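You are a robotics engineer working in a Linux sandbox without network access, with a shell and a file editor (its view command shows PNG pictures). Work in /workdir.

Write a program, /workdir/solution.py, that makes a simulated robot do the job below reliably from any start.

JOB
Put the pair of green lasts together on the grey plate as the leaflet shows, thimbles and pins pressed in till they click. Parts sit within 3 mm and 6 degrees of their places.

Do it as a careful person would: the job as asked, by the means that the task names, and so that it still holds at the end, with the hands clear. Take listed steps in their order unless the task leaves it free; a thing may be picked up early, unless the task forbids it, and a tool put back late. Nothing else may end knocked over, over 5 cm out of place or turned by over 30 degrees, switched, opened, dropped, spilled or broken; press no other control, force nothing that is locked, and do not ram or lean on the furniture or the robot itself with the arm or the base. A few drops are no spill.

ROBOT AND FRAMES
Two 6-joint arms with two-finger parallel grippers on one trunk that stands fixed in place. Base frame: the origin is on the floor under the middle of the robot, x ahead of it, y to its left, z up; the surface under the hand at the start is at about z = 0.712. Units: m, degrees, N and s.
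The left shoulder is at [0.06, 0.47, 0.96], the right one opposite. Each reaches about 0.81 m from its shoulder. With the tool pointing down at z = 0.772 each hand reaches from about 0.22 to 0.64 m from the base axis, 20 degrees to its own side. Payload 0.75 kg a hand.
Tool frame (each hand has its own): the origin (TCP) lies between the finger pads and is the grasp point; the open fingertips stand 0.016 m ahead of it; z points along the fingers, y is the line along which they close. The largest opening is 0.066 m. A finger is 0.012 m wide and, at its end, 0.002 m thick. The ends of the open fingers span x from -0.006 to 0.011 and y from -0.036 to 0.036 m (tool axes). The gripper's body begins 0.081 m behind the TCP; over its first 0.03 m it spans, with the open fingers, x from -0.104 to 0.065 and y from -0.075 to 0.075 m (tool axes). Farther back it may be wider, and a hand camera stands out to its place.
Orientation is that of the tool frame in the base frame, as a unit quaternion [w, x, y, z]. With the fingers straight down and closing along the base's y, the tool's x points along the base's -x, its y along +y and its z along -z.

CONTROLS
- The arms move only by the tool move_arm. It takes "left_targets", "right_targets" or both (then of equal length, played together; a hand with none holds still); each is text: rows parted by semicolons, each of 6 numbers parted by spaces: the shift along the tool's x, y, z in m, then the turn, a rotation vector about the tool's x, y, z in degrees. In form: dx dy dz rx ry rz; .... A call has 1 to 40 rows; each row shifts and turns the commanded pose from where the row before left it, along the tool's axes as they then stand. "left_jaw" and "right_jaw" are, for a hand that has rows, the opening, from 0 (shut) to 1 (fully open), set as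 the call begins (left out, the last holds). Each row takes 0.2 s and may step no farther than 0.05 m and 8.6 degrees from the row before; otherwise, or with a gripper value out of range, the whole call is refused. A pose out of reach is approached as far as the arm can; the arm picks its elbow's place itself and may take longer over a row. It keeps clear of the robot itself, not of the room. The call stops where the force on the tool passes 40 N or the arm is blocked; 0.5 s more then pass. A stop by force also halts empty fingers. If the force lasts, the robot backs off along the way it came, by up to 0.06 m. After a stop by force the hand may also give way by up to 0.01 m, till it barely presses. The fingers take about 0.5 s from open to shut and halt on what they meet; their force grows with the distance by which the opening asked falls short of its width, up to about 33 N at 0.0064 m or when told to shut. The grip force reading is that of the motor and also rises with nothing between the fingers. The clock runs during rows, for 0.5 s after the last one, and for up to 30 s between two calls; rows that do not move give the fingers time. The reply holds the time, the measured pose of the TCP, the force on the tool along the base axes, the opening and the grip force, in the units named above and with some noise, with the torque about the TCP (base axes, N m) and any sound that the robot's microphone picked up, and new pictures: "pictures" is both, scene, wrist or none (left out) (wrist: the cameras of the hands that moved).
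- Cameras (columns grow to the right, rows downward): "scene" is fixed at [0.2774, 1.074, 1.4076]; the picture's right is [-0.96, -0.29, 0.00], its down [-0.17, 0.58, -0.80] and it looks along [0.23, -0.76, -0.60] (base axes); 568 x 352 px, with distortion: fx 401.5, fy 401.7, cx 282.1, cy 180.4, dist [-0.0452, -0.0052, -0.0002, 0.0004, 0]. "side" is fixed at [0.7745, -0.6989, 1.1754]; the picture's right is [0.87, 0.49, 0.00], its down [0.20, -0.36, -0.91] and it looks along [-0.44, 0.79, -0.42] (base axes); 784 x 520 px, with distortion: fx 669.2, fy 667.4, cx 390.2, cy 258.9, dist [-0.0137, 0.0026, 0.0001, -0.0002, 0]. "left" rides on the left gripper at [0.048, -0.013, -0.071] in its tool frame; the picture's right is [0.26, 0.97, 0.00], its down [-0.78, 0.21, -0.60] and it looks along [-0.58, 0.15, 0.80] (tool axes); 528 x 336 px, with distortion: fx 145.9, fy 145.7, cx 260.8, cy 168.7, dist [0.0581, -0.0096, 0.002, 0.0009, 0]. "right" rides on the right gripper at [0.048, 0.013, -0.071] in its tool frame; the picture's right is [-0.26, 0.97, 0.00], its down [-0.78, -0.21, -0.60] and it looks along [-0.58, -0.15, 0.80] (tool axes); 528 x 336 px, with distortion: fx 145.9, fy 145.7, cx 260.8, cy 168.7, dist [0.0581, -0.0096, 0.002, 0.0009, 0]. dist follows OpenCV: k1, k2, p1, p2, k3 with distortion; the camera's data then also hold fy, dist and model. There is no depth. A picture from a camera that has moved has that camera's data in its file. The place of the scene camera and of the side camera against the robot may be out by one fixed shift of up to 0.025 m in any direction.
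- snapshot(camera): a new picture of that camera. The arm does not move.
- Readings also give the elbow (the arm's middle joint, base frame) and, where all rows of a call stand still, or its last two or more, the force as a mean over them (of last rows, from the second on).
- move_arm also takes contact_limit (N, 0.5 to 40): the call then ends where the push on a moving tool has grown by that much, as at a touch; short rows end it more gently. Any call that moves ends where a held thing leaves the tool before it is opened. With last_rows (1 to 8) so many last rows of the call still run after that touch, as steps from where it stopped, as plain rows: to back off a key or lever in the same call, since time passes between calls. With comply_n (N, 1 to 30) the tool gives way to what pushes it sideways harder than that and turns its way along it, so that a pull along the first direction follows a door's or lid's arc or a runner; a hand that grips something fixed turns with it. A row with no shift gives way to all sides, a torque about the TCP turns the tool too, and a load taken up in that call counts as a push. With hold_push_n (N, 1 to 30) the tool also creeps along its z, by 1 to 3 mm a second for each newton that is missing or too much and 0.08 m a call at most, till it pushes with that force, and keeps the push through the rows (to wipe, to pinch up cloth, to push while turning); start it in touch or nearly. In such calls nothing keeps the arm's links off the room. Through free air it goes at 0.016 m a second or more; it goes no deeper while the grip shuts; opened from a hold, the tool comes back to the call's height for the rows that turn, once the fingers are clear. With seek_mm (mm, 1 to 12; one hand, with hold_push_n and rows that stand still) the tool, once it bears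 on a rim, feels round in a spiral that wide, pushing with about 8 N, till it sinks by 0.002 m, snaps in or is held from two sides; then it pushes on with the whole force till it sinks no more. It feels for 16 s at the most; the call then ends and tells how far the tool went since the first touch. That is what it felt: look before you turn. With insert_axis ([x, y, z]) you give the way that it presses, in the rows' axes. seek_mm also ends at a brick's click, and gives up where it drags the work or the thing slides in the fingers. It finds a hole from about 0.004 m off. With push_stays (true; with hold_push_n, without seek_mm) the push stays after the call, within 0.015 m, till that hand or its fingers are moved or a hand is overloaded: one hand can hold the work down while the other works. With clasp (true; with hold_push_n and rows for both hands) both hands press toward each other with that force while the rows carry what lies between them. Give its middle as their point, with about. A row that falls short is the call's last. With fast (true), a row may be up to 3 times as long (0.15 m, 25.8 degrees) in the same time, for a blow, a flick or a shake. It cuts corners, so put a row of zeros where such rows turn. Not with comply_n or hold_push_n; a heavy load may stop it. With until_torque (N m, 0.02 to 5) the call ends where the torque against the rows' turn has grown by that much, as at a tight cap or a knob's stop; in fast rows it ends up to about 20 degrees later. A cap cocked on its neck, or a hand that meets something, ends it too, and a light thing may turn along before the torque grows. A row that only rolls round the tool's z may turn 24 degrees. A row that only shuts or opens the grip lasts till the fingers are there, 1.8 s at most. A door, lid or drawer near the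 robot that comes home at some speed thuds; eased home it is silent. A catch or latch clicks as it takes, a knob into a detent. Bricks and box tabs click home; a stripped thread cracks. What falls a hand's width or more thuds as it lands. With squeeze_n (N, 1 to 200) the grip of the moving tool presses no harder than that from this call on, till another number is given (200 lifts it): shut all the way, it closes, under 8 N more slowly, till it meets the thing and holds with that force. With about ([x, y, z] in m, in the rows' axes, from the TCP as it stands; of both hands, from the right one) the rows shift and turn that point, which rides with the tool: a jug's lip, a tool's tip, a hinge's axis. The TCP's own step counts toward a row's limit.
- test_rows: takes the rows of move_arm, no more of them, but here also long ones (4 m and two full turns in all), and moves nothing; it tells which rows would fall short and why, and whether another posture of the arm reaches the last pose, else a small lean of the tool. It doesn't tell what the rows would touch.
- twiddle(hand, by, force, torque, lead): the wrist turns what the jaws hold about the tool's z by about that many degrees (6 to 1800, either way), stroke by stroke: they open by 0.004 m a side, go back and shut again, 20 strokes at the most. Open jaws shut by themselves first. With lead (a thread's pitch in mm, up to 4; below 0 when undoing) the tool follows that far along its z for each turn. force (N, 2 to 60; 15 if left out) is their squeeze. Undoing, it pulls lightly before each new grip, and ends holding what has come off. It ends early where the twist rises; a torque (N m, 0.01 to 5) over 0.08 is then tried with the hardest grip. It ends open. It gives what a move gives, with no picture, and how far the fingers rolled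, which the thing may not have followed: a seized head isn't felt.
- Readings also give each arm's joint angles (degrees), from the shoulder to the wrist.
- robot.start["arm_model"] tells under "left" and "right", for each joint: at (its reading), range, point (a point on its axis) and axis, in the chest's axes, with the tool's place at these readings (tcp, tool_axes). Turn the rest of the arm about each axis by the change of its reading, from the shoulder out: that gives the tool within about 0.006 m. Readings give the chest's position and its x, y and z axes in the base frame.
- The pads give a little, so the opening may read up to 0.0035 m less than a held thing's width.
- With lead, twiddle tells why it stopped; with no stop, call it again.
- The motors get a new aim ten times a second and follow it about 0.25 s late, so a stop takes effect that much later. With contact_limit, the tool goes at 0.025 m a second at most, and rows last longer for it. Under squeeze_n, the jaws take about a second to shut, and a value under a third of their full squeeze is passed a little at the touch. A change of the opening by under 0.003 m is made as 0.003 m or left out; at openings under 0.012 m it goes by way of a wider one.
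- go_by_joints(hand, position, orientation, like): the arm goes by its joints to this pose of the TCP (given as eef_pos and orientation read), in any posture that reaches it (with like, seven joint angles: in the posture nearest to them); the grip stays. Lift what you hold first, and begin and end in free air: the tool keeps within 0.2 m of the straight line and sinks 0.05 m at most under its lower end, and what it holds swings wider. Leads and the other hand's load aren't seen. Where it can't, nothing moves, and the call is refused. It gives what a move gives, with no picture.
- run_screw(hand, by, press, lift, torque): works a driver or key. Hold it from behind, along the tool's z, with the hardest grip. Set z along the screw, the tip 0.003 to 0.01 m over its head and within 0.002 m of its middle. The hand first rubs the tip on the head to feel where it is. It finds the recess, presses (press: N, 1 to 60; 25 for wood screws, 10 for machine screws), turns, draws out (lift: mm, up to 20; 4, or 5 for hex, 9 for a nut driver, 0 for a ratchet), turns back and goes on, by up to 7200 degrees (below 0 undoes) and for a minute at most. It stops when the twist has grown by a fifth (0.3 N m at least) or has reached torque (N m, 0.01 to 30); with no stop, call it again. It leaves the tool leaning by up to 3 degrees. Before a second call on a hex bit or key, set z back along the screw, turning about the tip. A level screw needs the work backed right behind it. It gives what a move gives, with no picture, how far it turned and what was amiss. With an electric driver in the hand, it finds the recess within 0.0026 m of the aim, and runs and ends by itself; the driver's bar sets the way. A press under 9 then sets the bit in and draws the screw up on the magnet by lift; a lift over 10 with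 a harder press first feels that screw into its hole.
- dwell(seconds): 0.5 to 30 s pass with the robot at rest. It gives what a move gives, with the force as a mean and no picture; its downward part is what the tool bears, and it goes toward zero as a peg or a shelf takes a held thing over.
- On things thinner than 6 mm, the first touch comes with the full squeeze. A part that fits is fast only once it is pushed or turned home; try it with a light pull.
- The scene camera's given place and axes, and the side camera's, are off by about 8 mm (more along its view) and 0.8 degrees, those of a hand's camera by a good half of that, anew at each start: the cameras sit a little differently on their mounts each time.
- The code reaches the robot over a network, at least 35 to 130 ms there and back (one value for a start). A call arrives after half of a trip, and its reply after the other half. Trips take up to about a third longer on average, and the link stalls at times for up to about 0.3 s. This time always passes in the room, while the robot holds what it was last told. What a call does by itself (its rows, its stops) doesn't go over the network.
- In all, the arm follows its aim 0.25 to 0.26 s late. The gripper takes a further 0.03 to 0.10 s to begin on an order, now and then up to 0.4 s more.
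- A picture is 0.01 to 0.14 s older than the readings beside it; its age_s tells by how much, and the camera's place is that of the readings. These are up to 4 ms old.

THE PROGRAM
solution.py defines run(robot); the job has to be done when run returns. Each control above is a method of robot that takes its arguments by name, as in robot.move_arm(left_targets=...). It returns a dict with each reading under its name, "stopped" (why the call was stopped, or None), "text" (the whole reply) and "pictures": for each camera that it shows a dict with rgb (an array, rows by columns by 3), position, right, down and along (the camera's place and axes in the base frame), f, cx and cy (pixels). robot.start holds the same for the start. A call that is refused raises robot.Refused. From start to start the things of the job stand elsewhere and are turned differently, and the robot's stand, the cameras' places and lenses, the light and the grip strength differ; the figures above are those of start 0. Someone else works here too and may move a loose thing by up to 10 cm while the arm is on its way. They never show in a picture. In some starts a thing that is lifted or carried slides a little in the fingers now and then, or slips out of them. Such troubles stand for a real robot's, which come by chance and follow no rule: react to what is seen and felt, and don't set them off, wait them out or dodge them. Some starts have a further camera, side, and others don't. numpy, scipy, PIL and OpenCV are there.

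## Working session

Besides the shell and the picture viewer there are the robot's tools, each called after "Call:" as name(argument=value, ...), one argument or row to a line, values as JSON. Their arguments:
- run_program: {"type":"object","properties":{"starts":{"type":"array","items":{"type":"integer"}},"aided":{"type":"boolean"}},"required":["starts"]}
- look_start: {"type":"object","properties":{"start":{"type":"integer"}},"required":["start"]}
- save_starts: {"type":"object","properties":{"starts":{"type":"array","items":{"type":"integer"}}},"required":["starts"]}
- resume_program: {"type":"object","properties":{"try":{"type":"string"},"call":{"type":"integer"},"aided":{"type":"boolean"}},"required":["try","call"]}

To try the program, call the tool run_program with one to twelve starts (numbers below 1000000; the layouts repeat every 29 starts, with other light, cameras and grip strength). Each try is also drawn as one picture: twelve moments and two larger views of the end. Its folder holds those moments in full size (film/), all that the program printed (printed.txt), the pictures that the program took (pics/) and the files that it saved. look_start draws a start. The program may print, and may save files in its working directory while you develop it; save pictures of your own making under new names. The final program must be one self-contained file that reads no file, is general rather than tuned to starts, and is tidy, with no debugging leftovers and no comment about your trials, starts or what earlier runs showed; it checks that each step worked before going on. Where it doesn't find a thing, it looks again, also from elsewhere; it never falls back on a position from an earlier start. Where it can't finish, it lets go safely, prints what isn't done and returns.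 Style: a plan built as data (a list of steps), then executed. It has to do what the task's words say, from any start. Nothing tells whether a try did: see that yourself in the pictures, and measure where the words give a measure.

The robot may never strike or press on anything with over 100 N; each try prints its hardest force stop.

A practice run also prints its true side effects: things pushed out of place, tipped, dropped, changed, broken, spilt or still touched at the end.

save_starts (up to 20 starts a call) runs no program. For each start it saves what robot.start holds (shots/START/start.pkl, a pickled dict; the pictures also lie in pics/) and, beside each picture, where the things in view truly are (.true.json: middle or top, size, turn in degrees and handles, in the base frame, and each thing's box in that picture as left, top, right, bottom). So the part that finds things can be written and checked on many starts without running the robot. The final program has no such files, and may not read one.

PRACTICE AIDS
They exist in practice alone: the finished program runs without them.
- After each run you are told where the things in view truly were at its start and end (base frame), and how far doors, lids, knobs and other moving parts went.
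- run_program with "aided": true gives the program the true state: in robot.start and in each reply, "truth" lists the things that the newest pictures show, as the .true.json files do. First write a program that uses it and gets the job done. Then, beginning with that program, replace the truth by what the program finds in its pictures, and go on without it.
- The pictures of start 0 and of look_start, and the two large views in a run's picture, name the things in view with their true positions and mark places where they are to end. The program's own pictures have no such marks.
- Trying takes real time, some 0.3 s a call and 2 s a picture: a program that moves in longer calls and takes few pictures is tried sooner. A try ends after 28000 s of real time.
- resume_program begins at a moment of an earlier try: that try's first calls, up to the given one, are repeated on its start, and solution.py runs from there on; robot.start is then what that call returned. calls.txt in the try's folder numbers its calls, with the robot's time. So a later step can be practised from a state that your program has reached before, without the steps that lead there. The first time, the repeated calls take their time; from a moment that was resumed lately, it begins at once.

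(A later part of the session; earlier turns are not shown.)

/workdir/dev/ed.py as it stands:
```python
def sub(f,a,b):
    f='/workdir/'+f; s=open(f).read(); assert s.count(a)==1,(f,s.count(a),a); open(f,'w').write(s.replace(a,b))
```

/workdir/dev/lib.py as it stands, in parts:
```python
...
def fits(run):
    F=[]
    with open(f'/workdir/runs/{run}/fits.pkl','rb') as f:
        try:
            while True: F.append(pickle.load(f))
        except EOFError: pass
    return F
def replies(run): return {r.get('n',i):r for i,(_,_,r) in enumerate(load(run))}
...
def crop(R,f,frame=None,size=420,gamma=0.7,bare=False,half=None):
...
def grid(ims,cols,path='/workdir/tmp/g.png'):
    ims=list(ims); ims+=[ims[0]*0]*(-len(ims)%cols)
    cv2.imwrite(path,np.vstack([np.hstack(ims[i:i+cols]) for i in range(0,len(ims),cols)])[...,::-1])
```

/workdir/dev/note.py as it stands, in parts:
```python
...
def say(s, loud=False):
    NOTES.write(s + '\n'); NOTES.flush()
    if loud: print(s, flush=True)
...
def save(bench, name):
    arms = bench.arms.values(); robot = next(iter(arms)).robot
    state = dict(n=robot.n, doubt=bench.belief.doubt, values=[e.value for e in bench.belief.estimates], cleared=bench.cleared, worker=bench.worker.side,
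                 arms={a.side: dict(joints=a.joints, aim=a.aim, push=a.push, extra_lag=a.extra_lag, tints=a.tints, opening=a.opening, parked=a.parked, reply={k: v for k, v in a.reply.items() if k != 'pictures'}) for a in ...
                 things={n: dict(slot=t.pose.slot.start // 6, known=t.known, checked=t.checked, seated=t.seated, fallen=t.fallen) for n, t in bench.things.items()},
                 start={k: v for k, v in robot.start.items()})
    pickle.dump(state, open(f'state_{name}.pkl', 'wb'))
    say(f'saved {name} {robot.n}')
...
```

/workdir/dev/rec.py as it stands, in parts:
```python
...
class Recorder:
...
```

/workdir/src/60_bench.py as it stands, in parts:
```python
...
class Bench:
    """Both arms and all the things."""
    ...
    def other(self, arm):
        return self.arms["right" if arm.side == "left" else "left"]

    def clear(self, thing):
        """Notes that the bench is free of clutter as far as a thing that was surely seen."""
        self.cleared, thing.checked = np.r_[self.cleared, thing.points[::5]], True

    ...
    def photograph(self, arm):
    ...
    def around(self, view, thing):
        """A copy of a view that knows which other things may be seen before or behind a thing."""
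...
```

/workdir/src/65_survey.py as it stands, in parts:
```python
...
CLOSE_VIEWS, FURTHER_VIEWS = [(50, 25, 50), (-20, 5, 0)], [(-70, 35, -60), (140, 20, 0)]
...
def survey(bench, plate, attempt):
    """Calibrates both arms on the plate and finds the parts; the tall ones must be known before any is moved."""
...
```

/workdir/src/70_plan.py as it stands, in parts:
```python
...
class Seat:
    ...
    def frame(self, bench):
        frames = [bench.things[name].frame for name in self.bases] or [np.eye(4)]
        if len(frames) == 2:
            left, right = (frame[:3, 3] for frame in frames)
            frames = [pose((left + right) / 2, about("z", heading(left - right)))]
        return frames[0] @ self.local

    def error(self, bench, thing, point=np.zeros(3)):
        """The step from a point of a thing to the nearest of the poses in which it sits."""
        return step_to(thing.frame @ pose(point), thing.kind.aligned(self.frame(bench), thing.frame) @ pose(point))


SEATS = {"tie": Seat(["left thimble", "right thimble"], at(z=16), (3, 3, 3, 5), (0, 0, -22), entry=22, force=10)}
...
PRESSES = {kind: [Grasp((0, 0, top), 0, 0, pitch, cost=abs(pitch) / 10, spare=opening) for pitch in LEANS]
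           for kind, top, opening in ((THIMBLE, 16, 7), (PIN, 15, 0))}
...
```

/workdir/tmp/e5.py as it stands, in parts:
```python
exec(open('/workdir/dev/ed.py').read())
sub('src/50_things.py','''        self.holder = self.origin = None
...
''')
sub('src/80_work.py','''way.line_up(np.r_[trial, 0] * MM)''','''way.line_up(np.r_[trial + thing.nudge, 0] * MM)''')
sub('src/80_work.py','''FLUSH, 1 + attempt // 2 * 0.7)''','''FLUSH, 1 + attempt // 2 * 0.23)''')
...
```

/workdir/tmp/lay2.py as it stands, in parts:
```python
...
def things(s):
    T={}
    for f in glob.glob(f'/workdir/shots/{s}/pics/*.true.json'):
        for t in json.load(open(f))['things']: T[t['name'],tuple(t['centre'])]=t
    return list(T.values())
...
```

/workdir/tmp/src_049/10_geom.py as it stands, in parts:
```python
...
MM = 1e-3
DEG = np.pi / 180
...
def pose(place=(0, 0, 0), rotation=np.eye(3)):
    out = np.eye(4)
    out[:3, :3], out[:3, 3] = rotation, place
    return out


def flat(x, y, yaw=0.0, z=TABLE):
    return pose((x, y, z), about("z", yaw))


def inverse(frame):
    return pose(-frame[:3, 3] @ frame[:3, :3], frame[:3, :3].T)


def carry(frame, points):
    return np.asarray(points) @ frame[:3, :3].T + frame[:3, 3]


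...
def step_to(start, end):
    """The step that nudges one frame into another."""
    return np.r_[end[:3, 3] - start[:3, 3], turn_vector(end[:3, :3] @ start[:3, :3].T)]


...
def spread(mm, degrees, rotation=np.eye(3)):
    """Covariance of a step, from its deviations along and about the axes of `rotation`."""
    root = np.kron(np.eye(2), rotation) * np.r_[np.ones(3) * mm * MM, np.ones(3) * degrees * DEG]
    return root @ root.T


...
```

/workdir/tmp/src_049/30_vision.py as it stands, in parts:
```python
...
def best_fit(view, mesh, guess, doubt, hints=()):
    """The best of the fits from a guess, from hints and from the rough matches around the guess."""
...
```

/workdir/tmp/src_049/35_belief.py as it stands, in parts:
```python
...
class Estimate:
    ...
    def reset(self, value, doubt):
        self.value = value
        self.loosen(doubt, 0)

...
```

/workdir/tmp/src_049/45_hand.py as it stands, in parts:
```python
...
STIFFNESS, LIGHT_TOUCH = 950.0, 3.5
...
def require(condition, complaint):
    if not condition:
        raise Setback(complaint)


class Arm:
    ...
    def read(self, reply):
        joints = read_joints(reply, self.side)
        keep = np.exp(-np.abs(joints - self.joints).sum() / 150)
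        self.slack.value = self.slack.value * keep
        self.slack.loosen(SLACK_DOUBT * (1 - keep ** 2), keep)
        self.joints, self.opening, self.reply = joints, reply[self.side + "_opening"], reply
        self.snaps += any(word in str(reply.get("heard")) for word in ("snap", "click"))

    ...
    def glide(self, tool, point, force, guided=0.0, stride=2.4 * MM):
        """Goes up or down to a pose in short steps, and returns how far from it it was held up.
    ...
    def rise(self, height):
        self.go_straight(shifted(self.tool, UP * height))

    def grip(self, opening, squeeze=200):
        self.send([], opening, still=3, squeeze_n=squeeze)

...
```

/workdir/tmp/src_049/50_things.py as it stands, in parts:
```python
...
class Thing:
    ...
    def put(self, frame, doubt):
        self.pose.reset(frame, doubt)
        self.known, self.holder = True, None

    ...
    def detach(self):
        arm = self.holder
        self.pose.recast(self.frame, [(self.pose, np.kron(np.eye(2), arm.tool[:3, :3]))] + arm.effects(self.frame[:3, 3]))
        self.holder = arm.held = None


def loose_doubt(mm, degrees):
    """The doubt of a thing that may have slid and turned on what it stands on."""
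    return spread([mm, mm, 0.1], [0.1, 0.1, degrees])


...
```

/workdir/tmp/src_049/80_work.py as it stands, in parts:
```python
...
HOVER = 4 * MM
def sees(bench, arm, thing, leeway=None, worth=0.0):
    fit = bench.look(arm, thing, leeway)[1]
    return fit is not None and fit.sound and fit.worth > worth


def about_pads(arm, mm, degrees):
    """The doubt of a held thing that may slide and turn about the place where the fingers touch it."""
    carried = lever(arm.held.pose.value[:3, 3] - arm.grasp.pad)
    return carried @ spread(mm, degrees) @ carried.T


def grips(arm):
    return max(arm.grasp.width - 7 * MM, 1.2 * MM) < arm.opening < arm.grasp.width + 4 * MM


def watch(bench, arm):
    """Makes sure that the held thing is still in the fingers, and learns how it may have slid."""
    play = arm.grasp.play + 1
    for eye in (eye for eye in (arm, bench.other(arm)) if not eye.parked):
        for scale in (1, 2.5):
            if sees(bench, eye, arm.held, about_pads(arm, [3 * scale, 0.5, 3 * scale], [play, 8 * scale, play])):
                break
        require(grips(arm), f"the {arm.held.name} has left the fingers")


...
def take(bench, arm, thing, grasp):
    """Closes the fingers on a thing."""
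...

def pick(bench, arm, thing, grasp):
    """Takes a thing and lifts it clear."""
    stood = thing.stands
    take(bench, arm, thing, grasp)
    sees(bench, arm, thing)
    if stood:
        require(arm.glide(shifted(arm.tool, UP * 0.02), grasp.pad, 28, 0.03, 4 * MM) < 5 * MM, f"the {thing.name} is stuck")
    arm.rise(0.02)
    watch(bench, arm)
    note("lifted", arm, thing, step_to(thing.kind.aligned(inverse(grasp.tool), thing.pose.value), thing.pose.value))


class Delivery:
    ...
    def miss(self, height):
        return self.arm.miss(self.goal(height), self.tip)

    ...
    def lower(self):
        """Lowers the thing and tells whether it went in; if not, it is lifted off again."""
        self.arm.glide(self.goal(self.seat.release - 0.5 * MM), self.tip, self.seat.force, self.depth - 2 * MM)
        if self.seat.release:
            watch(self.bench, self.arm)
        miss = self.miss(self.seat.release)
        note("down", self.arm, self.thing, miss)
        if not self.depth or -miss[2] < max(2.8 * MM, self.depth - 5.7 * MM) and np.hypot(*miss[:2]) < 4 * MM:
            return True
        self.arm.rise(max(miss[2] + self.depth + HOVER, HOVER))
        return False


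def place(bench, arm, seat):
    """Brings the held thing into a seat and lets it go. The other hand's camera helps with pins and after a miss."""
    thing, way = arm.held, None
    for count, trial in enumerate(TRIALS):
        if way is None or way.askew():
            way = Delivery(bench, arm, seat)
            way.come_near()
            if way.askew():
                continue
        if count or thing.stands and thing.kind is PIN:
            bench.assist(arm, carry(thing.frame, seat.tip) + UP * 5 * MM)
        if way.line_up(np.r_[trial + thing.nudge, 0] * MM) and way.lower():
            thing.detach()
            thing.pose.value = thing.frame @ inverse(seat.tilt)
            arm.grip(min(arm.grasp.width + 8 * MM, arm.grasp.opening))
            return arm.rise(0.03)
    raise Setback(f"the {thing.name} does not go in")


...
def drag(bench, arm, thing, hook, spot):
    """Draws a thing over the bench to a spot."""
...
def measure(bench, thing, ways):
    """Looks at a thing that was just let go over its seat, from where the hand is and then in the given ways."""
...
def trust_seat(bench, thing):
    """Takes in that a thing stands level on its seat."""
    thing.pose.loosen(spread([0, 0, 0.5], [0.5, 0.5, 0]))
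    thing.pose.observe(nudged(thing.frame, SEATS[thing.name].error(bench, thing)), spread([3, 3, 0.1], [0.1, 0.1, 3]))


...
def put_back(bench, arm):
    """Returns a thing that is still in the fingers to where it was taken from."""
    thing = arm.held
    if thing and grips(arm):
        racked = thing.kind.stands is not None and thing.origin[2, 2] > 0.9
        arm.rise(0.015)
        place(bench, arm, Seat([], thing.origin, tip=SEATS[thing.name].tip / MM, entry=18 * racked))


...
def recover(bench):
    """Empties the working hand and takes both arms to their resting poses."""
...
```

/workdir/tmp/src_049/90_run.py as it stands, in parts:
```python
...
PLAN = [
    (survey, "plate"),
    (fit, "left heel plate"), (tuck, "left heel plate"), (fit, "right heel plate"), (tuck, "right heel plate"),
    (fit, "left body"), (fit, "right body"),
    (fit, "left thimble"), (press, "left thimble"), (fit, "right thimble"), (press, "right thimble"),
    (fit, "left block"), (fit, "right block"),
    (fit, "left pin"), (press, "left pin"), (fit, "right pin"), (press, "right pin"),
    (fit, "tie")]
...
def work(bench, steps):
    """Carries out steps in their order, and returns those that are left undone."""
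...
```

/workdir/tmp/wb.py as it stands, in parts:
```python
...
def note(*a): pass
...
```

```bash
cd /workdir; cat > tmp/dn.py <<'E'
import glob,re,numpy as np
tot={}
for f in sorted(glob.glob('/workdir/runs/0[345]*/notes.txt')):
    cur=None
    for l in open(f):
        m=re.search(r'== (.*) cost \S+ (\w+)',l)
        if m: cur=m.group(1).split()[-1] if m.group(2)=='seat' else None
        if ' down ' in l and cur in('pin','thimble'):
            d=[float(v) for v in re.search(r' d (\S+) (\S+) (\S+) \|',l).groups()]
            depth=17 if cur=='pin' else 8.5
            ok=-d[2]<max(2.8,depth-5.7) and np.hypot(*d[:2])<4
            tot[cur,ok]=tot.get((cur,ok),0)+1
            if not ok and f.split('/')[-2]>'036': print(f.split('/')[-2],cur,l.strip()[:150])
print(tot)
E
python3 tmp/dn.py; cat tmp/fl.py | head -30; cat dev/lib.py
```

```text
036_start127 pin 759 down           r op 11.4 F [ 2  7 11] d 1.4 -0.8 -15.7 | 0.5 -0.5 0.2  T [342  62 816] y70 t4 est [345.6  66.9 815.9] y150 t1
036_start142 pin 776 down           r op 11.5 F [-8 -8  6] d -0.4 -1.8 -16.8 | 0.3 -0.4 -0.2  T [493 -36 816] y32 t3 est [499.9 -28.6 816.8] y-46 t1
036_start142 pin 791 down           r op 11.5 F [-4 -3  5] d -0.1 -2.2 -16.9 | 0.1 -0.5 -0.1  T [493 -37 816] y30 t5 est [500.  -28.6 817.1] y-46 t0
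036_start142 pin 808 down           r op 11.5 F [-4 -4  7] d 1.0 0.8 -16.1 | 4.5 -4.5 0.2  T [495 -37 816] y29 t7 est [501.3 -29.6 816.1] y-47 t6
036_start142 pin 910 down           r op 11.5 F [ 6  3 13] d -2.0 -1.4 -18.4 | -0.3 0.7 -0.1  T [ 497 -122  816] y-12 t3 est [ 503.  -114.1  818. ] y-86 t2
036_start143 thimble 536 down           r op 9.8 F [2 4 5] d -0.8 -0.9 -4.4 | -0.3 0.3 -0.1  T [414  14 799] y-132 t0 est [414.1  14.3 799.2] y31 t1
043_start202 thimble 480 down           r op 9.7 F [-4 -2  7] d -0.5 -0.4 -7.7 | -0.0 0.4 -0.2  T [464  63 801] y-126 t1 est [462.  63. 802.] y40 t0
043_start203 thimble 462 down           r op 12.5 F [-1 -2  8] d -0.8 -1.5 -8.3 | 0.0 -0.1 0.4  T [413 -25 803] y-102 t4 est [407.7 -23.7 803.7] y99 t0
043_start205 thimble 578 down           r op 9.6 F [-2 -6  4] d 0.0 0.4 -5.6 | 0.2 -0.2 -0.1  T [415  79 798] y-163 t1 est [410.6  72.  801.1] y39 t0
043_start208 thimble 420 down           r op 9.7 F [-2  0  6] d -0.6 -1.0 -7.2 | -0.2 0.3 -0.0  T [360 -35 803] y-167 t12 est [365.1 -35.8 802.5] y-9 t0
043_start208 thimble 439 down           r op 9.7 F [0 0 6] d 7.1 -2.2 -8.3 | -1.5 -12.1 -0.1  T [359 -34 803] y-167 t13 est [359.5 -34.1 803.2] y-9 t12
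044_start214 pin 831 down           r op 11.5 F [1 3 6] d -3.7 -5.4 12.9 | -11.6 7.1 0.0  T [343 -25 799] y73 t1 est [346.3 -20.2 786.4] y150 t14
{('pin', np.True_): 91, ('thimble', np.True_): 94, ('thimble', False): 7, ('pin', False): 6}
exec(open('/workdir/dev/lib.py').read())
class R: pass
def restore(run,k):
    state=pickle.load(open(f'/workdir/runs/{run}/state_{k}.pkl','rb')); robot=R()
    robot.start = state['start']; bench = Bench(robot); bench.belief.doubt = state['doubt'].copy(); bench.cleared = state['cleared']
    for e, v in zip(bench.belief.estimates, state['values']): e.value = v
    for side, d in state['arms'].items(): bench.arms[side].__dict__.update(d)
    for n, d in state['things'].items():
        t = bench.things[n]; t.pose = bench.belief.estimates[d['slot']]; t.known, t.checked, t.seated = d['known'], d['checked'], d['seated']
    return bench
if __name__=='__main__':
  rng=np.random.default_rng(int(sys.argv[1]))
  for run in sorted(glob.glob('/workdir/runs/034_*'))[int(sys.argv[1])::2]:
    b=restore(run.split('/')[-1],1); t=b.things['right heel plate']; a=t.middle; g=SEATS[t.name].frame(b)[:3,3]
    for k in range(2):
        ter=b.terrain(without=t)
        while True:
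            p=a+(g-a)*rng.random()+rng.normal(size=3)*0.02; f=flat(p[0],p[1],rng.random()*360)@HEEL.topples[k]
            if ter.height(carry(f,HEEL.mesh.points)).max()<TABLE+MM: break
        t.pose.value=f; t0=time.time()
        n=len(ways(HEEL,f,ter,list(itertools.product(SIGN,GRASPS[HEEL]))))
        try: arm,gr,seat=choose(b,t,SEATS[t.name]); r=f'{arm.side} cost {t.cost:.1f} to {np.round(seat.frame(b)[:3,3]/MM)}'
        except Setback as e: r=e
        print(run[-3:],k,np.round(f[:2,3]/MM),round(heading(f[:,0])),n,r,f'{time.time()-t0:.0f}s',flush=True)
import glob,sys,pickle,os,json,time,copy,itertools
for f in sorted(glob.glob('/workdir/src/[1-9]*.py')): exec(compile(open(f).read(),f,'exec'))
sys.path.insert(0,'/workdir/dev')
import data as D, base as B
from data import sheet, plot
np.set_printoptions(precision=2,suppress=True,linewidth=200)
def draw(view,lines,sc=2,box=None,gamma=1):
    im=cv2.resize((255*(np.clip(view.rgb,0,255)/255)**gamma).astype(np.uint8),None,fx=sc,fy=sc,interpolation=cv2.INTER_CUBIC)
    for l in lines:
        px=l.line.pixels if hasattr(l,'line') else l.pixels; w=getattr(l,'trust',np.ones(len(px)))
        for u,t in zip(px,w if len(w)==len(px) else np.zeros(len(px))): cv2.circle(im,tuple(((u+.5)*sc-.5).round().astype(int).tolist()),1 if sc>1.5 else 0,(255,0,255) if t>.5 else (0,160,255),-1)
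    if box is not None:
        x0,y0,x1,y1=[int(b*sc) for b in box]; im=im[max(y0,0):y1,max(x0,0):x1]
    return im
def gn(V,x,prior,state,idx,sigs,h=1e-5,verbose=True,wt=1.):
    """state(x,v)->(mesh,frame): frame in the world of v['view'].camera"""
    x=np.array(x,float); n=len(x)
    for sig in sigs:
        r0,Jp=prior(x); data=[]
        for v in V:
            mesh,T=state(x,v); view=v['view']; l=Outline(view,mesh,T,v.get('others',())); v['line']=l
            if 'keep' in v:
                m=v['keep'](carry(inverse(T),l.points))
                for a in('edges','share','points','cues','pixels','flow','across','rates'): setattr(l,a,getattr(l,a)[m])
            if len(l.cues)<6: v['rms']=v['w']=0; continue
            pos,st=l.peaks(view,np.ceil(2.5*sig+1)); I=np.array(idx(v)); J=[]
            for i in I:
                y=x.copy(); y[i]+=h; m2,T2=state(y,v); a,b=m2.points[l.edges[:,0]],m2.points[l.edges[:,1]]
                J.append(((carry(T2,a+(b-a)*l.share)-l.points)*l.rates[:,:3]).sum(1)/h)
            data.append((v,I,np.stack(J,1),pos,st))
        dx=np.zeros(n)
        for it in range(4):
            H=Jp.T@Jp; b=-Jp.T@r0
            for v,I,J,pos,st in data:
                mu,w=match(pos,st,J@dx[I],sig); ww=wt*w/sig**2
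                H[np.ix_(I,I)]+=J.T@(J*ww[:,None]); b[I]+=J.T@(ww*mu)
                e=mu-J@dx[I]; v['rms']=np.sqrt(np.sum(w*e**2)/(w.sum()+1e-9)); v['w']=w.mean(); v['line'].trust=w
            dx=np.linalg.solve(H,b)
        x+=dx
    if verbose: print('rms',round(np.mean([v['rms'] for v in V]),3),'w',round(np.mean([v['w'] for v in V]),3),flush=True)
    return x,np.sqrt(np.diag(np.linalg.inv(H)))
def capprior(x0,sg,reg=None):
    if reg is None: return lambda x:((x-x0)/sg,np.diag(1/sg))
    return lambda x:(np.r_[(x-x0)/sg,reg@x],np.r_[np.diag(1/sg),reg])
def things(s):
    T={}
    for f in glob.glob(f'/workdir/shots/{s%29}/pics/*.true.json'):
        for t in json.load(open(f))['things']:
            if 'centre' in t: T[t['name'],tuple(t['centre'])]=t
    return list(T.values())
def load(run):
    L=[]
    with open(f'/workdir/runs/{run}/log.pkl','rb') as f:
        try:
            while True: L.append(pickle.load(f))
        except EOFError: pass
    return L
class End(BaseException): pass
class Replay:
    class Refused(Exception): pass
    def __init__(s,run): s.L=load(run); s.start=s.L[0][2]; s.n=0; s.truth=s.start.get('truth')
    def __getattr__(s,name):
        if name.startswith('__'): raise AttributeError(name)
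        def call(**kw):
            pic=bool(kw.get('pictures'))
            if s.n+1>=len(s.L): raise End()
            if not pic and s.L[s.n+1][1].get('pictures'): return s.L[s.n][2]
            s.n+=1
            while pic and not s.L[s.n][1].get('pictures'):
                s.n+=1
                if s.n>=len(s.L): raise End()
            s.truth=s.L[s.n][2].get('truth') or s.truth
            return s.L[s.n][2]
        return call
KINDS={n:t.kind for n,t in [(n,type('T',(),{'kind':k})) for n,k in {**{'plate':PLATE,'rack':RACK,'tie':TIE,'rest':REST},**{f'{s} {n}':k for s in SIGN for n,k in (('body',BODY[s]),('block',BLOCK[s]),('heel plate',HEEL),('thimble',THIMBLE),('pin',PIN))}}.items()]}
def fits(run):
    F=[]
    with open(f'/workdir/runs/{run}/fits.pkl','rb') as f:
        try:
            while True: F.append(pickle.load(f))
        except EOFError: pass
    return F
def replies(run): return {r.get('n',i):r for i,(_,_,r) in enumerate(load(run))}
def view_of(R,f):
    v=View(R[f['n']]['pictures'][f['side']],f['camera'],f['balance']); mask_fingers(v,f['tool'],f['opening']); v.greenery=[carry(T,KINDS[k].mesh.points)[KINDS[k].mesh.triangles] for k,T in f['frames'].items() if k!=f['name'] and KINDS[k] in GREEN]; return v
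def screens_of(f): return [carry(T,KINDS[k].mesh.points)[KINDS[k].mesh.triangles] for k,T in f['frames'].items() if k!=f['name']]+([carry(f['other'][0],fingers_mesh(f['other'][1]).points)[fingers_mesh(f['other'][1]).triangles]] if f.get('other') else [])
def crop(R,f,frame=None,size=420,gamma=0.7,bare=False,half=None):
    v=view_of(R,f); k=KINDS[f['name']]; T=f['frame'] if frame is None else frame
    px=v.pixels(carry(T,k.mesh.points)); c=(px.min(0)+px.max(0))/2; h=half or max(np.ptp(px,axis=0).max()/2*1.35,22); sc=size/2/h
    M=np.array([[sc,0,size/2-sc*c[0]],[0,sc,size/2-sc*c[1]]])
    im=cv2.warpAffine((255*(np.clip(v.rgb,0,255)/255)**gamma).astype(np.uint8),M,(size,size),flags=cv2.INTER_CUBIC)
    if not bare:
        v.screens=screens_of(f); l=Outline(v,k.mesh,T)
        if len(l.cues):
            pl,st=l.peaks(v,3); _,w=match(pl,st,np.zeros(len(pl)),0.7)
            for u,t in zip(l.pixels,w): cv2.circle(im,tuple((M@np.r_[u,1]).round().astype(int).tolist()),2 if sc>3 else 1,(255,0,255) if t>.5 else (0,160,255),-1)
    cv2.putText(im,f"{f['n']} {f['name']} w{f['worth']:.2f} s{f['surprise']:.0f}",(4,14),0,0.45,(255,255,0),1)
    return im
def grid(ims,cols,path='/workdir/tmp/g.png'):
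    ims=list(ims); ims+=[ims[0]*0]*(-len(ims)%cols)
    cv2.imwrite(path,np.vstack([np.hstack(ims[i:i+cols]) for i in range(0,len(ims),cols)])[...,::-1])
```

```bash
cd /workdir; cat > tmp/p1.py <<'E'
exec(open('/workdir/dev/lib.py').read())
run='044_start214'; R=replies(run); F=[f for f in fits(run) if 828<=f['n']<=831 and f['name']=='right pin']
for f in F: print(f['n'],f['side'],f['worth'].round(2),round(f['surprise'],1),f['count'],np.round(step_to(f['guess'],f['frame'])/([MM]*3+[DEG]*3),1))
grid([crop(R,f,size=300,half=40) for f in F][:8],4)
E
python3 tmp/p1.py
```

```text
829 right 0.64 0.9 33 [-0.   0.2 -0.1  0.4  0.3 -0. ]
829 right 0.65 0.3 33 [ 0.1  0.2  0.2  3.3 -1.5 -0. ]
830 left 0.39 1.1 29 [-0.4 -0.2  0.2 -0.2  0.2  0. ]
830 left 0.44 1.0 27 [-0.6 -0.9 -2.8  0.9 -0.6  0. ]
831 left 0.38 1.2 29 [-0.4 -0.2  0.2 -0.3  0.3  0. ]
831 left 0.46 3.5 28 [ -1.7  -2.6 -12.5  12.4  -7.5  -0.2]
831 left 0.46 3.5 28 [ -1.7  -2.6 -12.5  12.4  -7.5  -0.2]
```

View /workdir/tmp/g.png

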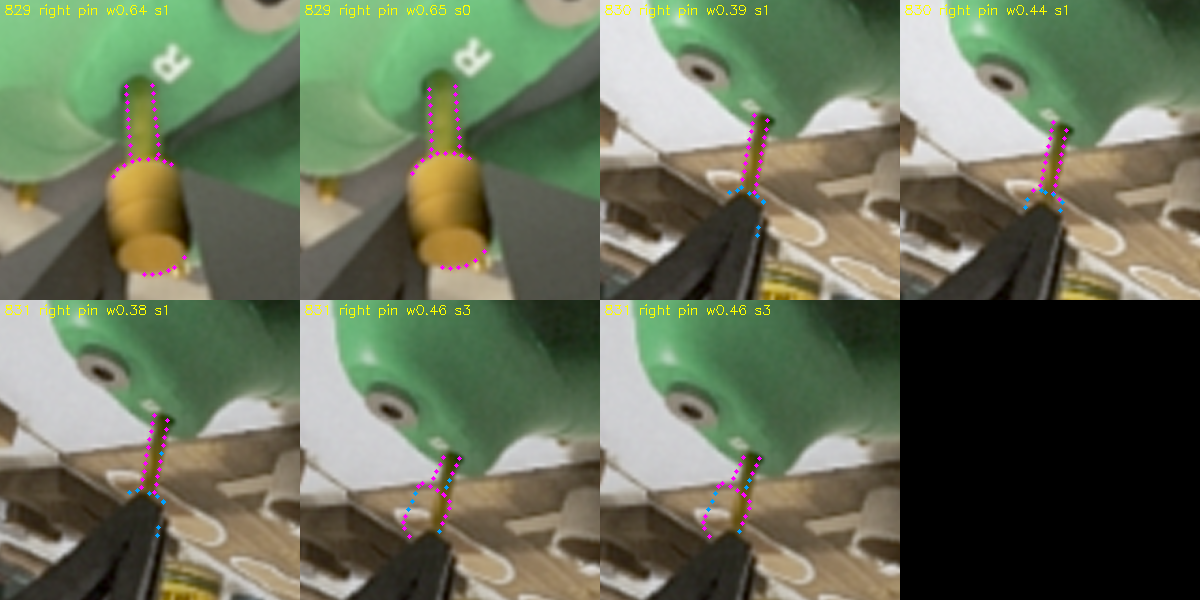

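```bash
cd /workdir; cp -r src tmp/src_054; cat > tmp/e1.py <<'E'
exec(open('/workdir/dev/ed.py').read())
sub('src/80_work.py','''    play = arm.grasp.play + 1
    for eye in (eye for eye in (arm, bench.other(arm)) if not eye.parked):
        for scale in (1, 2.5):
            if sees(bench, eye, arm.held, about_pads(arm, [3 * scale, 0.5, 3 * scale], [play, 8 * scale, play])):
                break
        require(grips(arm), f"the {arm.held.name} has left the fingers")
''','''    play, seen = arm.grasp.play + 1, False
    for eye in (eye for eye in (arm, bench.other(arm)) if not eye.parked):
        for scale in (1, 2.5):
            seen |= sees(bench, eye, arm.held, about_pads(arm, [3 * scale, 0.5, 3 * scale], [play, 8 * scale, play]))
            if seen:
                break
        require(grips(arm), f"the {arm.held.name} has left the fingers")


def is_fast(bench, arm):
    """Tugs at a thimble or a pin that is held over its hole. It is fast if the last comes along, which is then set down again."""
    thing, start, spot = arm.held, arm.tool, arm.held.middle
    if thing.kind not in PRESSES or np.hypot(*SEATS[thing.name].error(bench, thing)[:2]) > 0.02:
        return False
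    last = bench.things[thing.name.split()[0] + " body"]
    arm.rise(0.011)
    fit = best_fit(bench.around(bench.photograph(arm), last), last.kind.mesh, last.frame, spread([1, 1, 6], [2, 2, 1]))
    fast = fit.sound and (carry(fit.frame @ inverse(last.frame), spot) - spot)[2] > 5 * MM
    note(f"tug {fit.worth:.2f} {(carry(fit.frame @ inverse(last.frame), spot) - spot)[2] / MM:.1f} of {(thing.middle - spot)[2] / MM:.1f}", arm, last)
    if fast:
        arm.glide(start, arm.grasp.pad, LIGHT_TOUCH)
        thing.pose.reset(inverse(arm.grasp.tool), spread(2, 3))
    return fast


def let_go(arm):
    arm.held.detach()
    arm.grip(min(arm.grasp.width + 8 * MM, arm.grasp.opening))
    arm.rise(0.03)
''')
sub('src/80_work.py','''    """Takes a thing and lifts it clear."""
    stood = thing.stands
    take(bench, arm, thing, grasp)
    sees(bench, arm, thing)
''','''    """Takes a thing and lifts it clear, unless it turns out to be fast in its hole."""
    stood = thing.stands
    take(bench, arm, thing, grasp)
    sees(bench, arm, thing)
    if is_fast(bench, arm):
        return let_go(arm)
''')
sub('src/80_work.py','''        if not self.depth or -miss[2] < max(2.8 * MM, self.depth - 5.7 * MM) and np.hypot(*miss[:2]) < 4 * MM:
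            return True
        self.arm.rise(max(miss[2] + self.depth + HOVER, HOVER))
        return False
''','''        sunk = -miss[2] < max(2.8 * MM, self.depth - 5.7 * MM) and np.hypot(*miss[:2]) < 4 * MM
        if not self.depth or sunk or is_fast(self.bench, self.arm):
            return True
        self.arm.rise(max(self.miss(self.seat.entry + HOVER)[2], HOVER))
        return False
''')
sub('src/80_work.py','''            thing.detach()
            thing.pose.value = thing.frame @ inverse(seat.tilt)
            arm.grip(min(arm.grasp.width + 8 * MM, arm.grasp.opening))
            return arm.rise(0.03)
''','''            thing.pose.value = thing.pose.value @ inverse(seat.tilt)
            return let_go(arm)
''')
sub('src/80_work.py','''    if thing and grips(arm):
''','''    if thing and grips(arm) and not is_fast(bench, arm):
''')
sub('src/80_work.py','''            pick(bench, arm, thing, grasp)
            place(bench, arm, target)
        else:
            drag(bench, arm, thing, grasp, target.local)
''','''            pick(bench, arm, thing, grasp)
        else:
            drag(bench, arm, thing, grasp, target.local)
        if arm.held:
            place(bench, arm, target)
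''')
E
python3 tmp/e1.py; ls dev; cat dev/m2.py 2>/dev/null | head -30; grep -n "saved 15" runs/044_start214/notes.txt
```

```text
base.py
build.py
cams.py
data.py
dump.py
e1.py
e2.py
e3.py
e4.py
e5.py
ed.py
final.py
fit0.py
lib.py
lint.py
m1.py
m2.py
m3.py
m4.py
mk.py
mks.py
mont.py
note.py
one.py
rec.py
s1.py
scan.py
show.py
state.py
todo.py
x1.py
def run(robot):
    global SURE, UNLIKELY, DOUBTFUL
    robot = Recorder(robot)
    try:
        b = Bench(robot); got = []; _sweep = sweep
        def sw(*a):
            v = _sweep(*a); got.extend(v); return v
        globals()['sweep'] = sw
        survey(b, b.plate, 5); save(b, '1')
        SURE, UNLIKELY, DOUBTFUL = 9, -9, 0
        for t in list(b.things.values()):
            if t.kind.grey and t.known:
                try: inspect(b, t)
                except Setback as e: say(f'!!!! {e}')
        for name, kind in (('left heel plate', HEEL), ('left thimble', THIMBLE)):
            t = Thing(b.belief, name, kind); b.duds = []
            for _ in range(4):
                seek(b, got, t, *stretch(b))
                if not t.known: break
                b.duds.append(t.frame[:3, 3])
                try: inspect(b, t)
                except Setback as e: say(f'!!!! {e}')
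        recover(b)
    except Exception:
        say(traceback.format_exc(), True)
127:saved 15 775
```

```bash
cd /workdir; cat dev/m3.py dev/mks.py dev/m1.py dev/build.py; cat dev/rec.py
```

```text
def run(robot):
    robot = Recorder(robot)
    try:
        robot.start = robot.move_arm(left_targets="0 0 0 0 0 0", right_targets="0 0 0 0 0 0", left_jaw=1, right_jaw=1, pictures="wrist")
        b = Bench(robot); survey(b, b.plate, 1)
        l, r = b.things['left heel plate'], b.things['right heel plate']
        l.put(SEATS[l.name].frame(b), spread(0.5, 1)); l.seated = l.checked = True
        r.put(flat(0.43, -0.24), loose_doubt(10, 20)); r.fallen, r.checked = True, False
        for n in ('right heel plate', 'left thimble', 'right thimble'):
            say(f'{n} {b.things[n].known} {b.things[n].middle}'); locate(b, b.things[n], 0)
        undone = work(b, PLAN[3:7]); recover(b); print("Not done:", [n for _, n in undone][:1])
    except Exception:
        say(traceback.format_exc(), True)
# mks.py RUN:K:LIMIT ... : writes dev/state.py with several states, chosen by the robot's time
import sys,pickle,base64,zlib
S={}
for arg in sys.argv[1:]:
    run,name,limit=arg.split(':'); st=pickle.load(open(f'/workdir/runs/{run}/state_{name}.pkl','rb'))
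    st['step']=int(name); st['limit']=int(limit); st['start']=dict(st['start']); st['start']['pictures']={k:{a:b for a,b in p.items() if a!='rgb'} for k,p in st['start']['pictures'].items()}
    S[max(a['reply']['time'] for a in st['arms'].values())]=st; print(run,'call',st['n'])
open('/workdir/dev/state.py','w').write('import base64,zlib\nSTATES=pickle.loads(zlib.decompress(base64.b64decode(%r)))\n'%base64.b64encode(zlib.compress(pickle.dumps(S))))
def run(robot):
    robot = Recorder(robot)
    try:
        if 'STATES' in globals():
            state = STATES[min(STATES, key=lambda t: abs(t - robot.start['time']))]
            b = restore(robot, state); steps = PLAN[state['step']:][:state['limit']]
        else: b = Bench(robot); steps = PLAN[:]
        undone = work(b, steps); recover(b); print("Not done:", [n for _, n in undone][:1])
    except Exception:
        say(traceback.format_exc(), True)
import sys,glob
src=''.join(open(f).read() for f in sorted(glob.glob('/workdir/src/[0-9]*.py')))
for f in sys.argv[1:]: src+='\n\n'+open(f).read()
open('/workdir/solution.py','w').write(src)
compile(src,'solution.py','exec'); print(len(src.splitlines()),'lines')
import pickle, time, os, traceback, sys
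np.set_printoptions(precision=2, suppress=True, linewidth=200)
class Recorder:
    def __init__(s, robot):
        s.robot, s.start, s.Refused, s.log = robot, robot.start, robot.Refused, []
        s.f = open('log.pkl', 'wb'); pickle.dump(('start', {}, robot.start), s.f); s.n = 0; s.truth = robot.start.get('truth')
    def __getattr__(s, name):
        if name.startswith('__'): raise AttributeError(name)
        def call(**kw):
            r = getattr(s.robot, name)(**kw); s.n += 1; r['n'] = s.n
            pickle.dump((name, kw, r), s.f); s.f.flush(); s.truth = r.get('truth') or s.truth
            if r.get('heard') or r.get('stopped'): say(f"{s.n:4d} ** heard {r.get('heard')} stopped {r.get('stopped')}")
            return r
        return call
```

```bash
cd /workdir; python3 dev/mks.py 044_start214:15:2; cat > dev/x2.py <<'E'
FORCE = [False, False, True, True, True, True, True]
SEATS['right pin'].release = 20 * MM
E
python3 dev/build.py dev/rec.py dev/note.py dev/state.py dev/m1.py dev/x2.py; sed -i 's/or sunk or is_fast/or (sunk and FORCE.pop(0)) or is_fast/' solution.py; grep -c "FORCE.pop" solution.py
```

```text
044_start214 call 775
2321 lines
1
```

Call:
resume_program(
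  try="044_start214",
  call=775,
  aided=true,
)

```text
start 214: the program ran to its end; ended at 1583 s after 91 calls; force stops 0; side effects: none; picture: runs/055_start214/film.png
truly, at the start (base frame, m): heel plate middle [0.452, 0.287, 0.718], turned -169.0 degrees; left last body middle [0.365, 0.175, 0.744], turned 2.0 degrees; left instep block middle [0.384, 0.25, 0.727], turned 2.0 degrees; heel plate middle [0.438, -0.22, 0.718], turned -11.0 degrees; right last body middle [0.3, -0.161, 0.743], turned 16.0 degrees; right instep block middle [0.329, -0.351, 0.727], turned 138.0 degrees; pair tie middle [0.278, 0.302, 0.734], turned -1.0 degrees; steel thimble middle [0.425, -0.125, 0.719], turned -114.0 degrees; brass pin middle [0.332, -0.275, 0.745], turned -90.0 degrees; steel thimble middle [0.244, -0.26, 0.719], turned 155.0 degrees; brass pin middle [0.376, -0.275, 0.745], turned -90.0 degrees; tie rest middle [0.278, 0.302, 0.723], turned -1.0 degrees; heel strap middle [0.256, 0.404, 0.765], turned to 0.0 degrees (shut 0.0, open 150.0); right shoe last middle [0.307, 0.403, 0.748], turned -2.0 degrees; right lasted sandal middle [0.307, 0.401, 0.747], turned -2.0 degrees; right shoe last middle [0.585, 0.181, 0.749], turned 3.0 degrees
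truly, at the end (base frame, m): heel plate middle [0.304, 0.062, 0.728], turned 1.0 degrees; left last body middle [0.354, 0.061, 0.756], turned 0.0 degrees; left instep block middle [0.363, 0.062, 0.771], turned 1.0 degrees; heel plate middle [0.303, -0.023, 0.728], turned -2.0 degrees; right last body middle [0.354, -0.023, 0.756], turned -1.0 degrees; right instep block middle [0.363, -0.024, 0.771], turned -1.0 degrees; pair tie middle [0.278, 0.302, 0.734], turned -1.0 degrees; steel thimble middle [0.314, 0.062, 0.774], turned -31.0 degrees; brass pin middle [0.344, -0.024, 0.772], turned 167.0 degrees; steel thimble middle [0.313, -0.023, 0.774], turned -12.0 degrees; brass pin middle [0.345, 0.061, 0.772], turned 170.0 degrees; heel strap middle [0.256, 0.404, 0.765], turned to 0.0 degrees (shut 0.0, open 150.0); right shoe last middle [0.307, 0.403, 0.748], turned -2.0 degrees; heel strap middle [0.256, 0.485, 0.765], turned to 0.0 degrees (shut 0.0, open 150.0); right lasted sandal middle [0.307, 0.401, 0.747], turned -2.0 degrees; tie rest middle [0.278, 0.302, 0.723], turned -1.0 degrees
truly, parts that move: heel strap turns from 0 (shut) to 150 (open) degrees: 0 at the start, 0 to 0 on the way, 0 at the end; heel strap turns from 0 (shut) to 150 (open) degrees: 0 at the start, 0 to 0 on the way, 0 at the end; heel strap turns from 0 (shut) to 150 (open) degrees: 0 at the start, 0 to 0 on the way, 0 at the end
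Not done: []
```

```bash
cd /workdir; cut -c1-170 runs/055_start214/notes.txt
```

```text
     inspect right pin mark 0.71 at [ 337. -271.  759.]
 781 == right pin cost -1.6 seat r op 65.9 F [-4 -3  1]  T [ 332 -275  745] y-90 t0 est [ 337.3 -271.2  745. ] y0 t0
 789 at grasp       r op 25.9 F [2 0 3] d -0.1 0.2 0.6 | -0.1 -0.0 -0.0  T [ 332 -275  745] y-90 t0 est [ 335.6 -271.3  745. ] y-0 t0
 799 lifted         r op 11.5 F [ 0  0 -5] d 0.3 0.2 -1.4 | -0.2 0.1 0.1  T [ 332 -277  786] y-90 t0 est [ 335.6 -272.6  784.7] y0 t0
 808 hover          r op 11.5 F [-1 -2  2] d 0.8 2.2 -2.4 | 1.2 -1.0 -0.1  T [344 -25 822] y166 t1 est [346.1 -20.2 823.8] y-104 t2
 812 hover          r op 11.5 F [-3 -6  0] d 0.4 0.1 1.1 | 1.3 -0.8 -0.0  T [344 -23 819] y166 t0 est [346.5 -18.2 820.3] y-104 t2
 829 down           r op 11.5 F [ 0 -4  6] d -0.4 -0.1 -0.0 | 0.0 0.1 -0.1  T [344 -24 792] y166 t1 est [346.8 -18.9 793.3] y-104 t0
 831 tug 0.55 9.0 of 6.9 r op 11.5 F [ 1  0 -7]  T [351 -25 763] y-2 t4 est [356.7 -18.9 756.1] y1 t1
 837 measured [1 1] r op 20.2 F [ 0  0 -3] d -1.0 0.3 -19.6 | 0.9 -1.3 0.0  T [345 -24 792] y167 t1 est [347.1 -19.7 792.9] y61 t1
saved 16 837
 847 press          r op 0.0 F [-5 -7  0] d -0.5 0.0 -22.1 | 0.1 -0.0 0.1  T [345 -24 792] y167 t1 est [347.3 -19.5 792.9] y61 t1
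 861 ** heard snap stopped None
 862 pressed 1      r op 0.0 F [-1 -1 10] d 0.9 1.0 0.6 | -0.0 -0.2 0.0  T [344 -24 772] y167 t1 est [347.3 -19.5 792.9] y61 t1
saved 17 863
```

```bash
cd /workdir; cat > tmp/e2.py <<'E'
exec(open('/workdir/dev/ed.py').read())
sub('src/80_work.py','arm.rise(0.011)','arm.rise(0.013)')
sub('src/80_work.py','spot) - spot)[2] > 5 * MM','spot) - spot)[2] > 4.5 * MM')
E
python3 tmp/e2.py; python3 dev/mks.py 044_start214:9:8; cat > dev/x2.py <<'E'
FORCE = [False, True, True, True, False, True, False, False, True, True, True, True, True]
E
python3 dev/build.py dev/rec.py dev/note.py dev/state.py dev/m1.py dev/x2.py; sed -i 's/or sunk or is_fast/or (sunk and FORCE.pop(0)) or is_fast/' solution.py; grep -c "FORCE.pop" solution.py
```

```text
044_start214 call 489
2320 lines
1
```

Call:
resume_program(
  try="044_start214",
  call=489,
  aided=true,
)

```text
start 214: the program ran to its end; ended at 1738 s after 503 calls; force stops 0; side effects: none; picture: runs/056_start214/film.png
truly, at the start (base frame, m): heel plate middle [0.452, 0.287, 0.718], turned -169.0 degrees; left last body middle [0.365, 0.175, 0.744], turned 2.0 degrees; left instep block middle [0.384, 0.25, 0.727], turned 2.0 degrees; heel plate middle [0.438, -0.22, 0.718], turned -11.0 degrees; right last body middle [0.3, -0.161, 0.743], turned 16.0 degrees; right instep block middle [0.329, -0.351, 0.727], turned 138.0 degrees; pair tie middle [0.278, 0.302, 0.734], turned -1.0 degrees; steel thimble middle [0.425, -0.125, 0.719], turned -114.0 degrees; brass pin middle [0.332, -0.275, 0.745], turned -90.0 degrees; steel thimble middle [0.244, -0.26, 0.719], turned 155.0 degrees; brass pin middle [0.376, -0.275, 0.745], turned -90.0 degrees; tie rest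 middle [0.278, 0.302, 0.723], turned -1.0 degrees; heel strap middle [0.256, 0.404, 0.765], turned to 0.0 degrees (shut 0.0, open 150.0); right shoe last middle [0.307, 0.403, 0.748], turned -2.0 degrees; right lasted sandal middle [0.307, 0.401, 0.747], turned -2.0 degrees; right shoe last middle [0.585, 0.181, 0.749], turned 3.0 degrees
truly, at the end (base frame, m): heel plate middle [0.303, 0.062, 0.728], turned 2.0 degrees; left last body middle [0.353, 0.061, 0.755], turned 0.0 degrees; left instep block middle [0.363, 0.062, 0.771], turned 1.0 degrees; heel plate middle [0.304, -0.023, 0.728], turned 0.0 degrees; right last body middle [0.354, -0.023, 0.756], turned -1.0 degrees; right instep block middle [0.363, -0.025, 0.771], turned -1.0 degrees; pair tie middle [0.278, 0.302, 0.734], turned -1.0 degrees; steel thimble middle [0.313, 0.062, 0.774], turned -30.0 degrees; brass pin middle [0.344, -0.024, 0.772], turned -164.0 degrees; steel thimble middle [0.314, -0.023, 0.774], turned -16.0 degrees; brass pin middle [0.344, 0.062, 0.772], turned 77.0 degrees; heel strap middle [0.256, 0.404, 0.765], turned to 0.0 degrees (shut 0.0, open 150.0); right shoe last middle [0.307, 0.403, 0.748], turned -2.0 degrees; heel strap middle [0.256, 0.485, 0.765], turned to 0.0 degrees (shut 0.0, open 150.0); right lasted sandal middle [0.307, 0.401, 0.747], turned -2.0 degrees; tie rest middle [0.278, 0.302, 0.723], turned -1.0 degrees
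truly, parts that move: heel strap turns from 0 (shut) to 150 (open) degrees: 0 at the start, 0 to 0 on the way, 0 at the end; heel strap turns from 0 (shut) to 150 (open) degrees: 0 at the start, 0 to 0 on the way, 0 at the end; heel strap turns from 0 (shut) to 150 (open) degrees: 0 at the start, 0 to 0 on the way, 0 at the end
Not done: []
```

```bash
cd /workdir; grep -E "==|down|tug|measured|pressed|!!" runs/056_start214/notes.txt | cut -c1-170; cat > dev/m4.py <<'E'
def run(robot):
    robot = Recorder(robot)
    try:
        robot.start = robot.move_arm(left_targets="0 0 0 0 0 0", right_targets="0 0 0 0 0 0", left_jaw=1, right_jaw=1, pictures="wrist")
        b = Bench(robot); survey(b, b.plate, 2)
        for a, n in PLAN[1:STEP_NO]:
            t = b.things[n]; t.put(SEATS[n].frame(b), spread(0.7, 1)); t.seated = t.checked = True
        for a, n in PLAN[1:STEP_NO]:
            if 'body' in n: measure(b, b.things[n], CLOSE_VIEWS); trust_seat(b, b.things[n])
        r = b.things[PLAN[STEP_NO][1]]; r.put(flat(*WHERE), loose_doubt(10, 20)); r.fallen, r.checked = True, False
        recover(b); save(b, str(STEP_NO))
        undone = work(b, PLAN[STEP_NO:STEP_NO + 1]); recover(b); print("Not done:", [n for _, n in undone][:1])
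    except Exception:
        say(traceback.format_exc(), True)
STEP_NO, WHERE = 12, (0.51, -0.16, -30)
PATIENCE = 2
E
python3 dev/build.py dev/rec.py dev/note.py dev/m4.py
```

```text
 496 == right thimble cost 4.0 relay r op 65.9 F [2 0 3]  T [ 244 -260  719] y155 t86 est [ 248.8 -257.9  718.7] y-106 t85
 522 down           r op 31.4 F [1 3 8] d -0.3 0.2 0.1 | 0.1 -0.0 -0.2  T [ 259 -111  719] y-157 t87 est [ 261.9 -106.6  718.7] y-61 t85
 536 == right thimble cost 0.6 seat r op 65.9 F [1 2 3]  T [ 259 -110  719] y-159 t86 est [ 264.8 -107.8  718.7] y-60 t85
 566 down           r op 9.6 F [-5 -3  2] d -0.3 -0.1 1.1 | 0.3 0.0 0.2  T [314 -24 794] y-15 t2 est [316.1 -18.6 793.7] y140 t0
 568 tug 0.53 -1.1 of 13.6 r op 9.6 F [ 6  6 -4]  T [354 -23 755] y1 t0 est [356.3 -18.4 755.7] y-0 t0
 584 down           r op 9.6 F [-4 -4  2] d -0.1 -0.1 0.5 | -0.0 0.2 0.0  T [314 -24 794] y-15 t1 est [316.7 -19.6 794.1] y140 t1
 588 measured [1 1] r op 19.8 F [ 4  5 -4] d 0.4 0.1 -1.6 | 1.0 -0.6 0.0  T [314 -24 775] y-15 t0 est [316.3 -19.9 775.7] y140 t1
 607 pressed 1      r op 7.4 F [ -5 -10  10] d -0.6 0.1 0.1 | -0.1 -0.1 0.0  T [314 -23 774] y-15 t0 est [316.5 -19.9 775.9] y140 t1
 614 == left block cost 0.5 seat l op 65.9 F [ 2 -2  2]  T [384 250 727] y2 t0 est [383.2 255.5 727.3] y3 t0
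 658 down           l op 44.2 F [ 0  3 10] d -1.2 -0.2 0.2 | 0.0 0.3 0.0  T [363  64 776] y1 t9 est [364.9  66.8 771.9] y1 t1
 666 measured [1 1 1] l op 65.9 F [-6  8 -1] d -0.7 -0.6 -1.9 | 0.3 1.8 -2.4  T [363  62 771] y2 t0 est [364.   67.5 774.2] y3 t2
 673 == right block cost 1.9 seat r op 65.9 F [1 0 3]  T [ 329 -351  727] y138 t0 est [ 335.7 -347.5  727.4] y139 t0
 709 down           r op 44.8 F [-4 -8  2] d 0.3 1.6 1.2 | 0.4 -0.2 0.1  T [363 -25 772] y-1 t1 est [364.5 -21.  771.5] y-0 t1
 717 measured [1 1 1] r op 65.9 F [-6 -8  0] d 0.7 -0.5 0.1 | 0.4 -0.6 -1.2  T [363 -24 771] y-1 t0 est [364.1 -19.4 772.4] y1 t1
 721 == left pin cost -1.5 seat r op 65.9 F [-4 -4  1]  T [ 376 -275  745] y-90 t0 est [ 381.  -270.7  745.1] y2 t0
 762 down           r op 11.5 F [-3 -8  2] d 0.8 0.7 1.1 | 0.5 -0.3 -0.0  T [343  60 800] y77 t1 est [346.   65.3 799. ] y167 t1
 764 tug 0.71 0.5 of 15.5 r op 11.5 F [ 2  1 -4]  T [353  61 756] y0 t0 est [355.9  66.  756.3] y1 t1
 781 down           r op 11.5 F [-1 -3  2] d 1.2 1.0 0.6 | 0.5 -0.6 -0.1  T [343  60 800] y77 t1 est [345.7  64.7 799.5] y167 t1
 785 measured [1 1] r op 20.5 F [-1  0 -4] d 0.6 0.4 -27.4 | 0.3 -0.6 -0.0  T [343  60 800] y77 t0 est [345.8  65.1 800.5] y167 t1
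 814 pressed 1      l op 0.0 F [-4  5  7] d -0.7 -0.1 1.1 | 0.0 0.1 -0.1  T [344  62 772] y77 t1 est [345.9  65.  800.5] y168 t1
 821 == right pin cost -1.6 seat r op 65.9 F [-4 -4  1]  T [ 331 -274  745] y-89 t0 est [ 335.8 -270.2  745. ] y0 t0
 864 down           r op 11.5 F [0 0 2] d -0.4 -0.1 2.6 | -1.4 1.0 0.1  T [344 -24 799] y166 t2 est [346.7 -20.1 797.9] y-104 t1
 866 tug 0.73 0.4 of 13.2 r op 11.5 F [ 0  0 -4]  T [354 -23 756] y-1 t0 est [357.2 -19.4 756.1] y0 t1
 888 down           r op 11.5 F [2 0 4] d 0.4 1.2 0.3 | 0.1 0.1 0.1  T [344 -24 800] y166 t3 est [346.5 -20.5 800.3] y-104 t0
 890 tug 0.73 0.2 of 13.3 r op 11.5 F [ 0  0 -4]  T [354 -23 756] y-1 t0 est [357.2 -19.4 756.1] y1 t1
 906 down           r op 11.2 F [ 0 -1  4] d -0.3 -0.5 2.4 | -2.6 1.6 -0.3  T [343 -23 800] y167 t3 est [346.2 -19.6 798.3] y-104 t3
 910 measured [1 1] r op 20.2 F [ 0  0 -4] d -0.6 3.6 -25.2 | -5.6 -1.9 -0.1  T [344 -26 799] y166 t7 est [346.4 -21.2 798.9] y-104 t6
 910 == right pin cost -1.9 seat r op 20.2 F [ 0  0 -4]  T [344 -26 799] y166 t7 est [346.4 -21.2 798.9] y-104 t6
 925 tug 0.69 1.4 of 12.3 r op 11.5 F [-1 -1 -4]  T [354 -23 756] y-1 t0 est [355.4 -19.1 756.6] y1 t2
 957 down           r op 11.5 F [1 2 4] d 0.7 0.5 0.7 | 0.5 -0.2 0.2  T [343 -24 799] y-164 t2 est [345.7 -20.3 799.6] y-75 t1
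 961 measured [1 1] r op 20.5 F [ 0  0 -5] d 0.8 0.3 -26.4 | -0.6 -0.2 0.0  T [343 -24 799] y-164 t2 est [345.4 -20.1 799.8] y-75 t0
 988 pressed 1      r op 0.0 F [-1 -4 12] d -0.9 -0.7 1.2 | -0.3 0.3 -0.0  T [344 -24 772] y-164 t2 est [345.6 -20.1 799.9] y-75 t0
2319 lines
```

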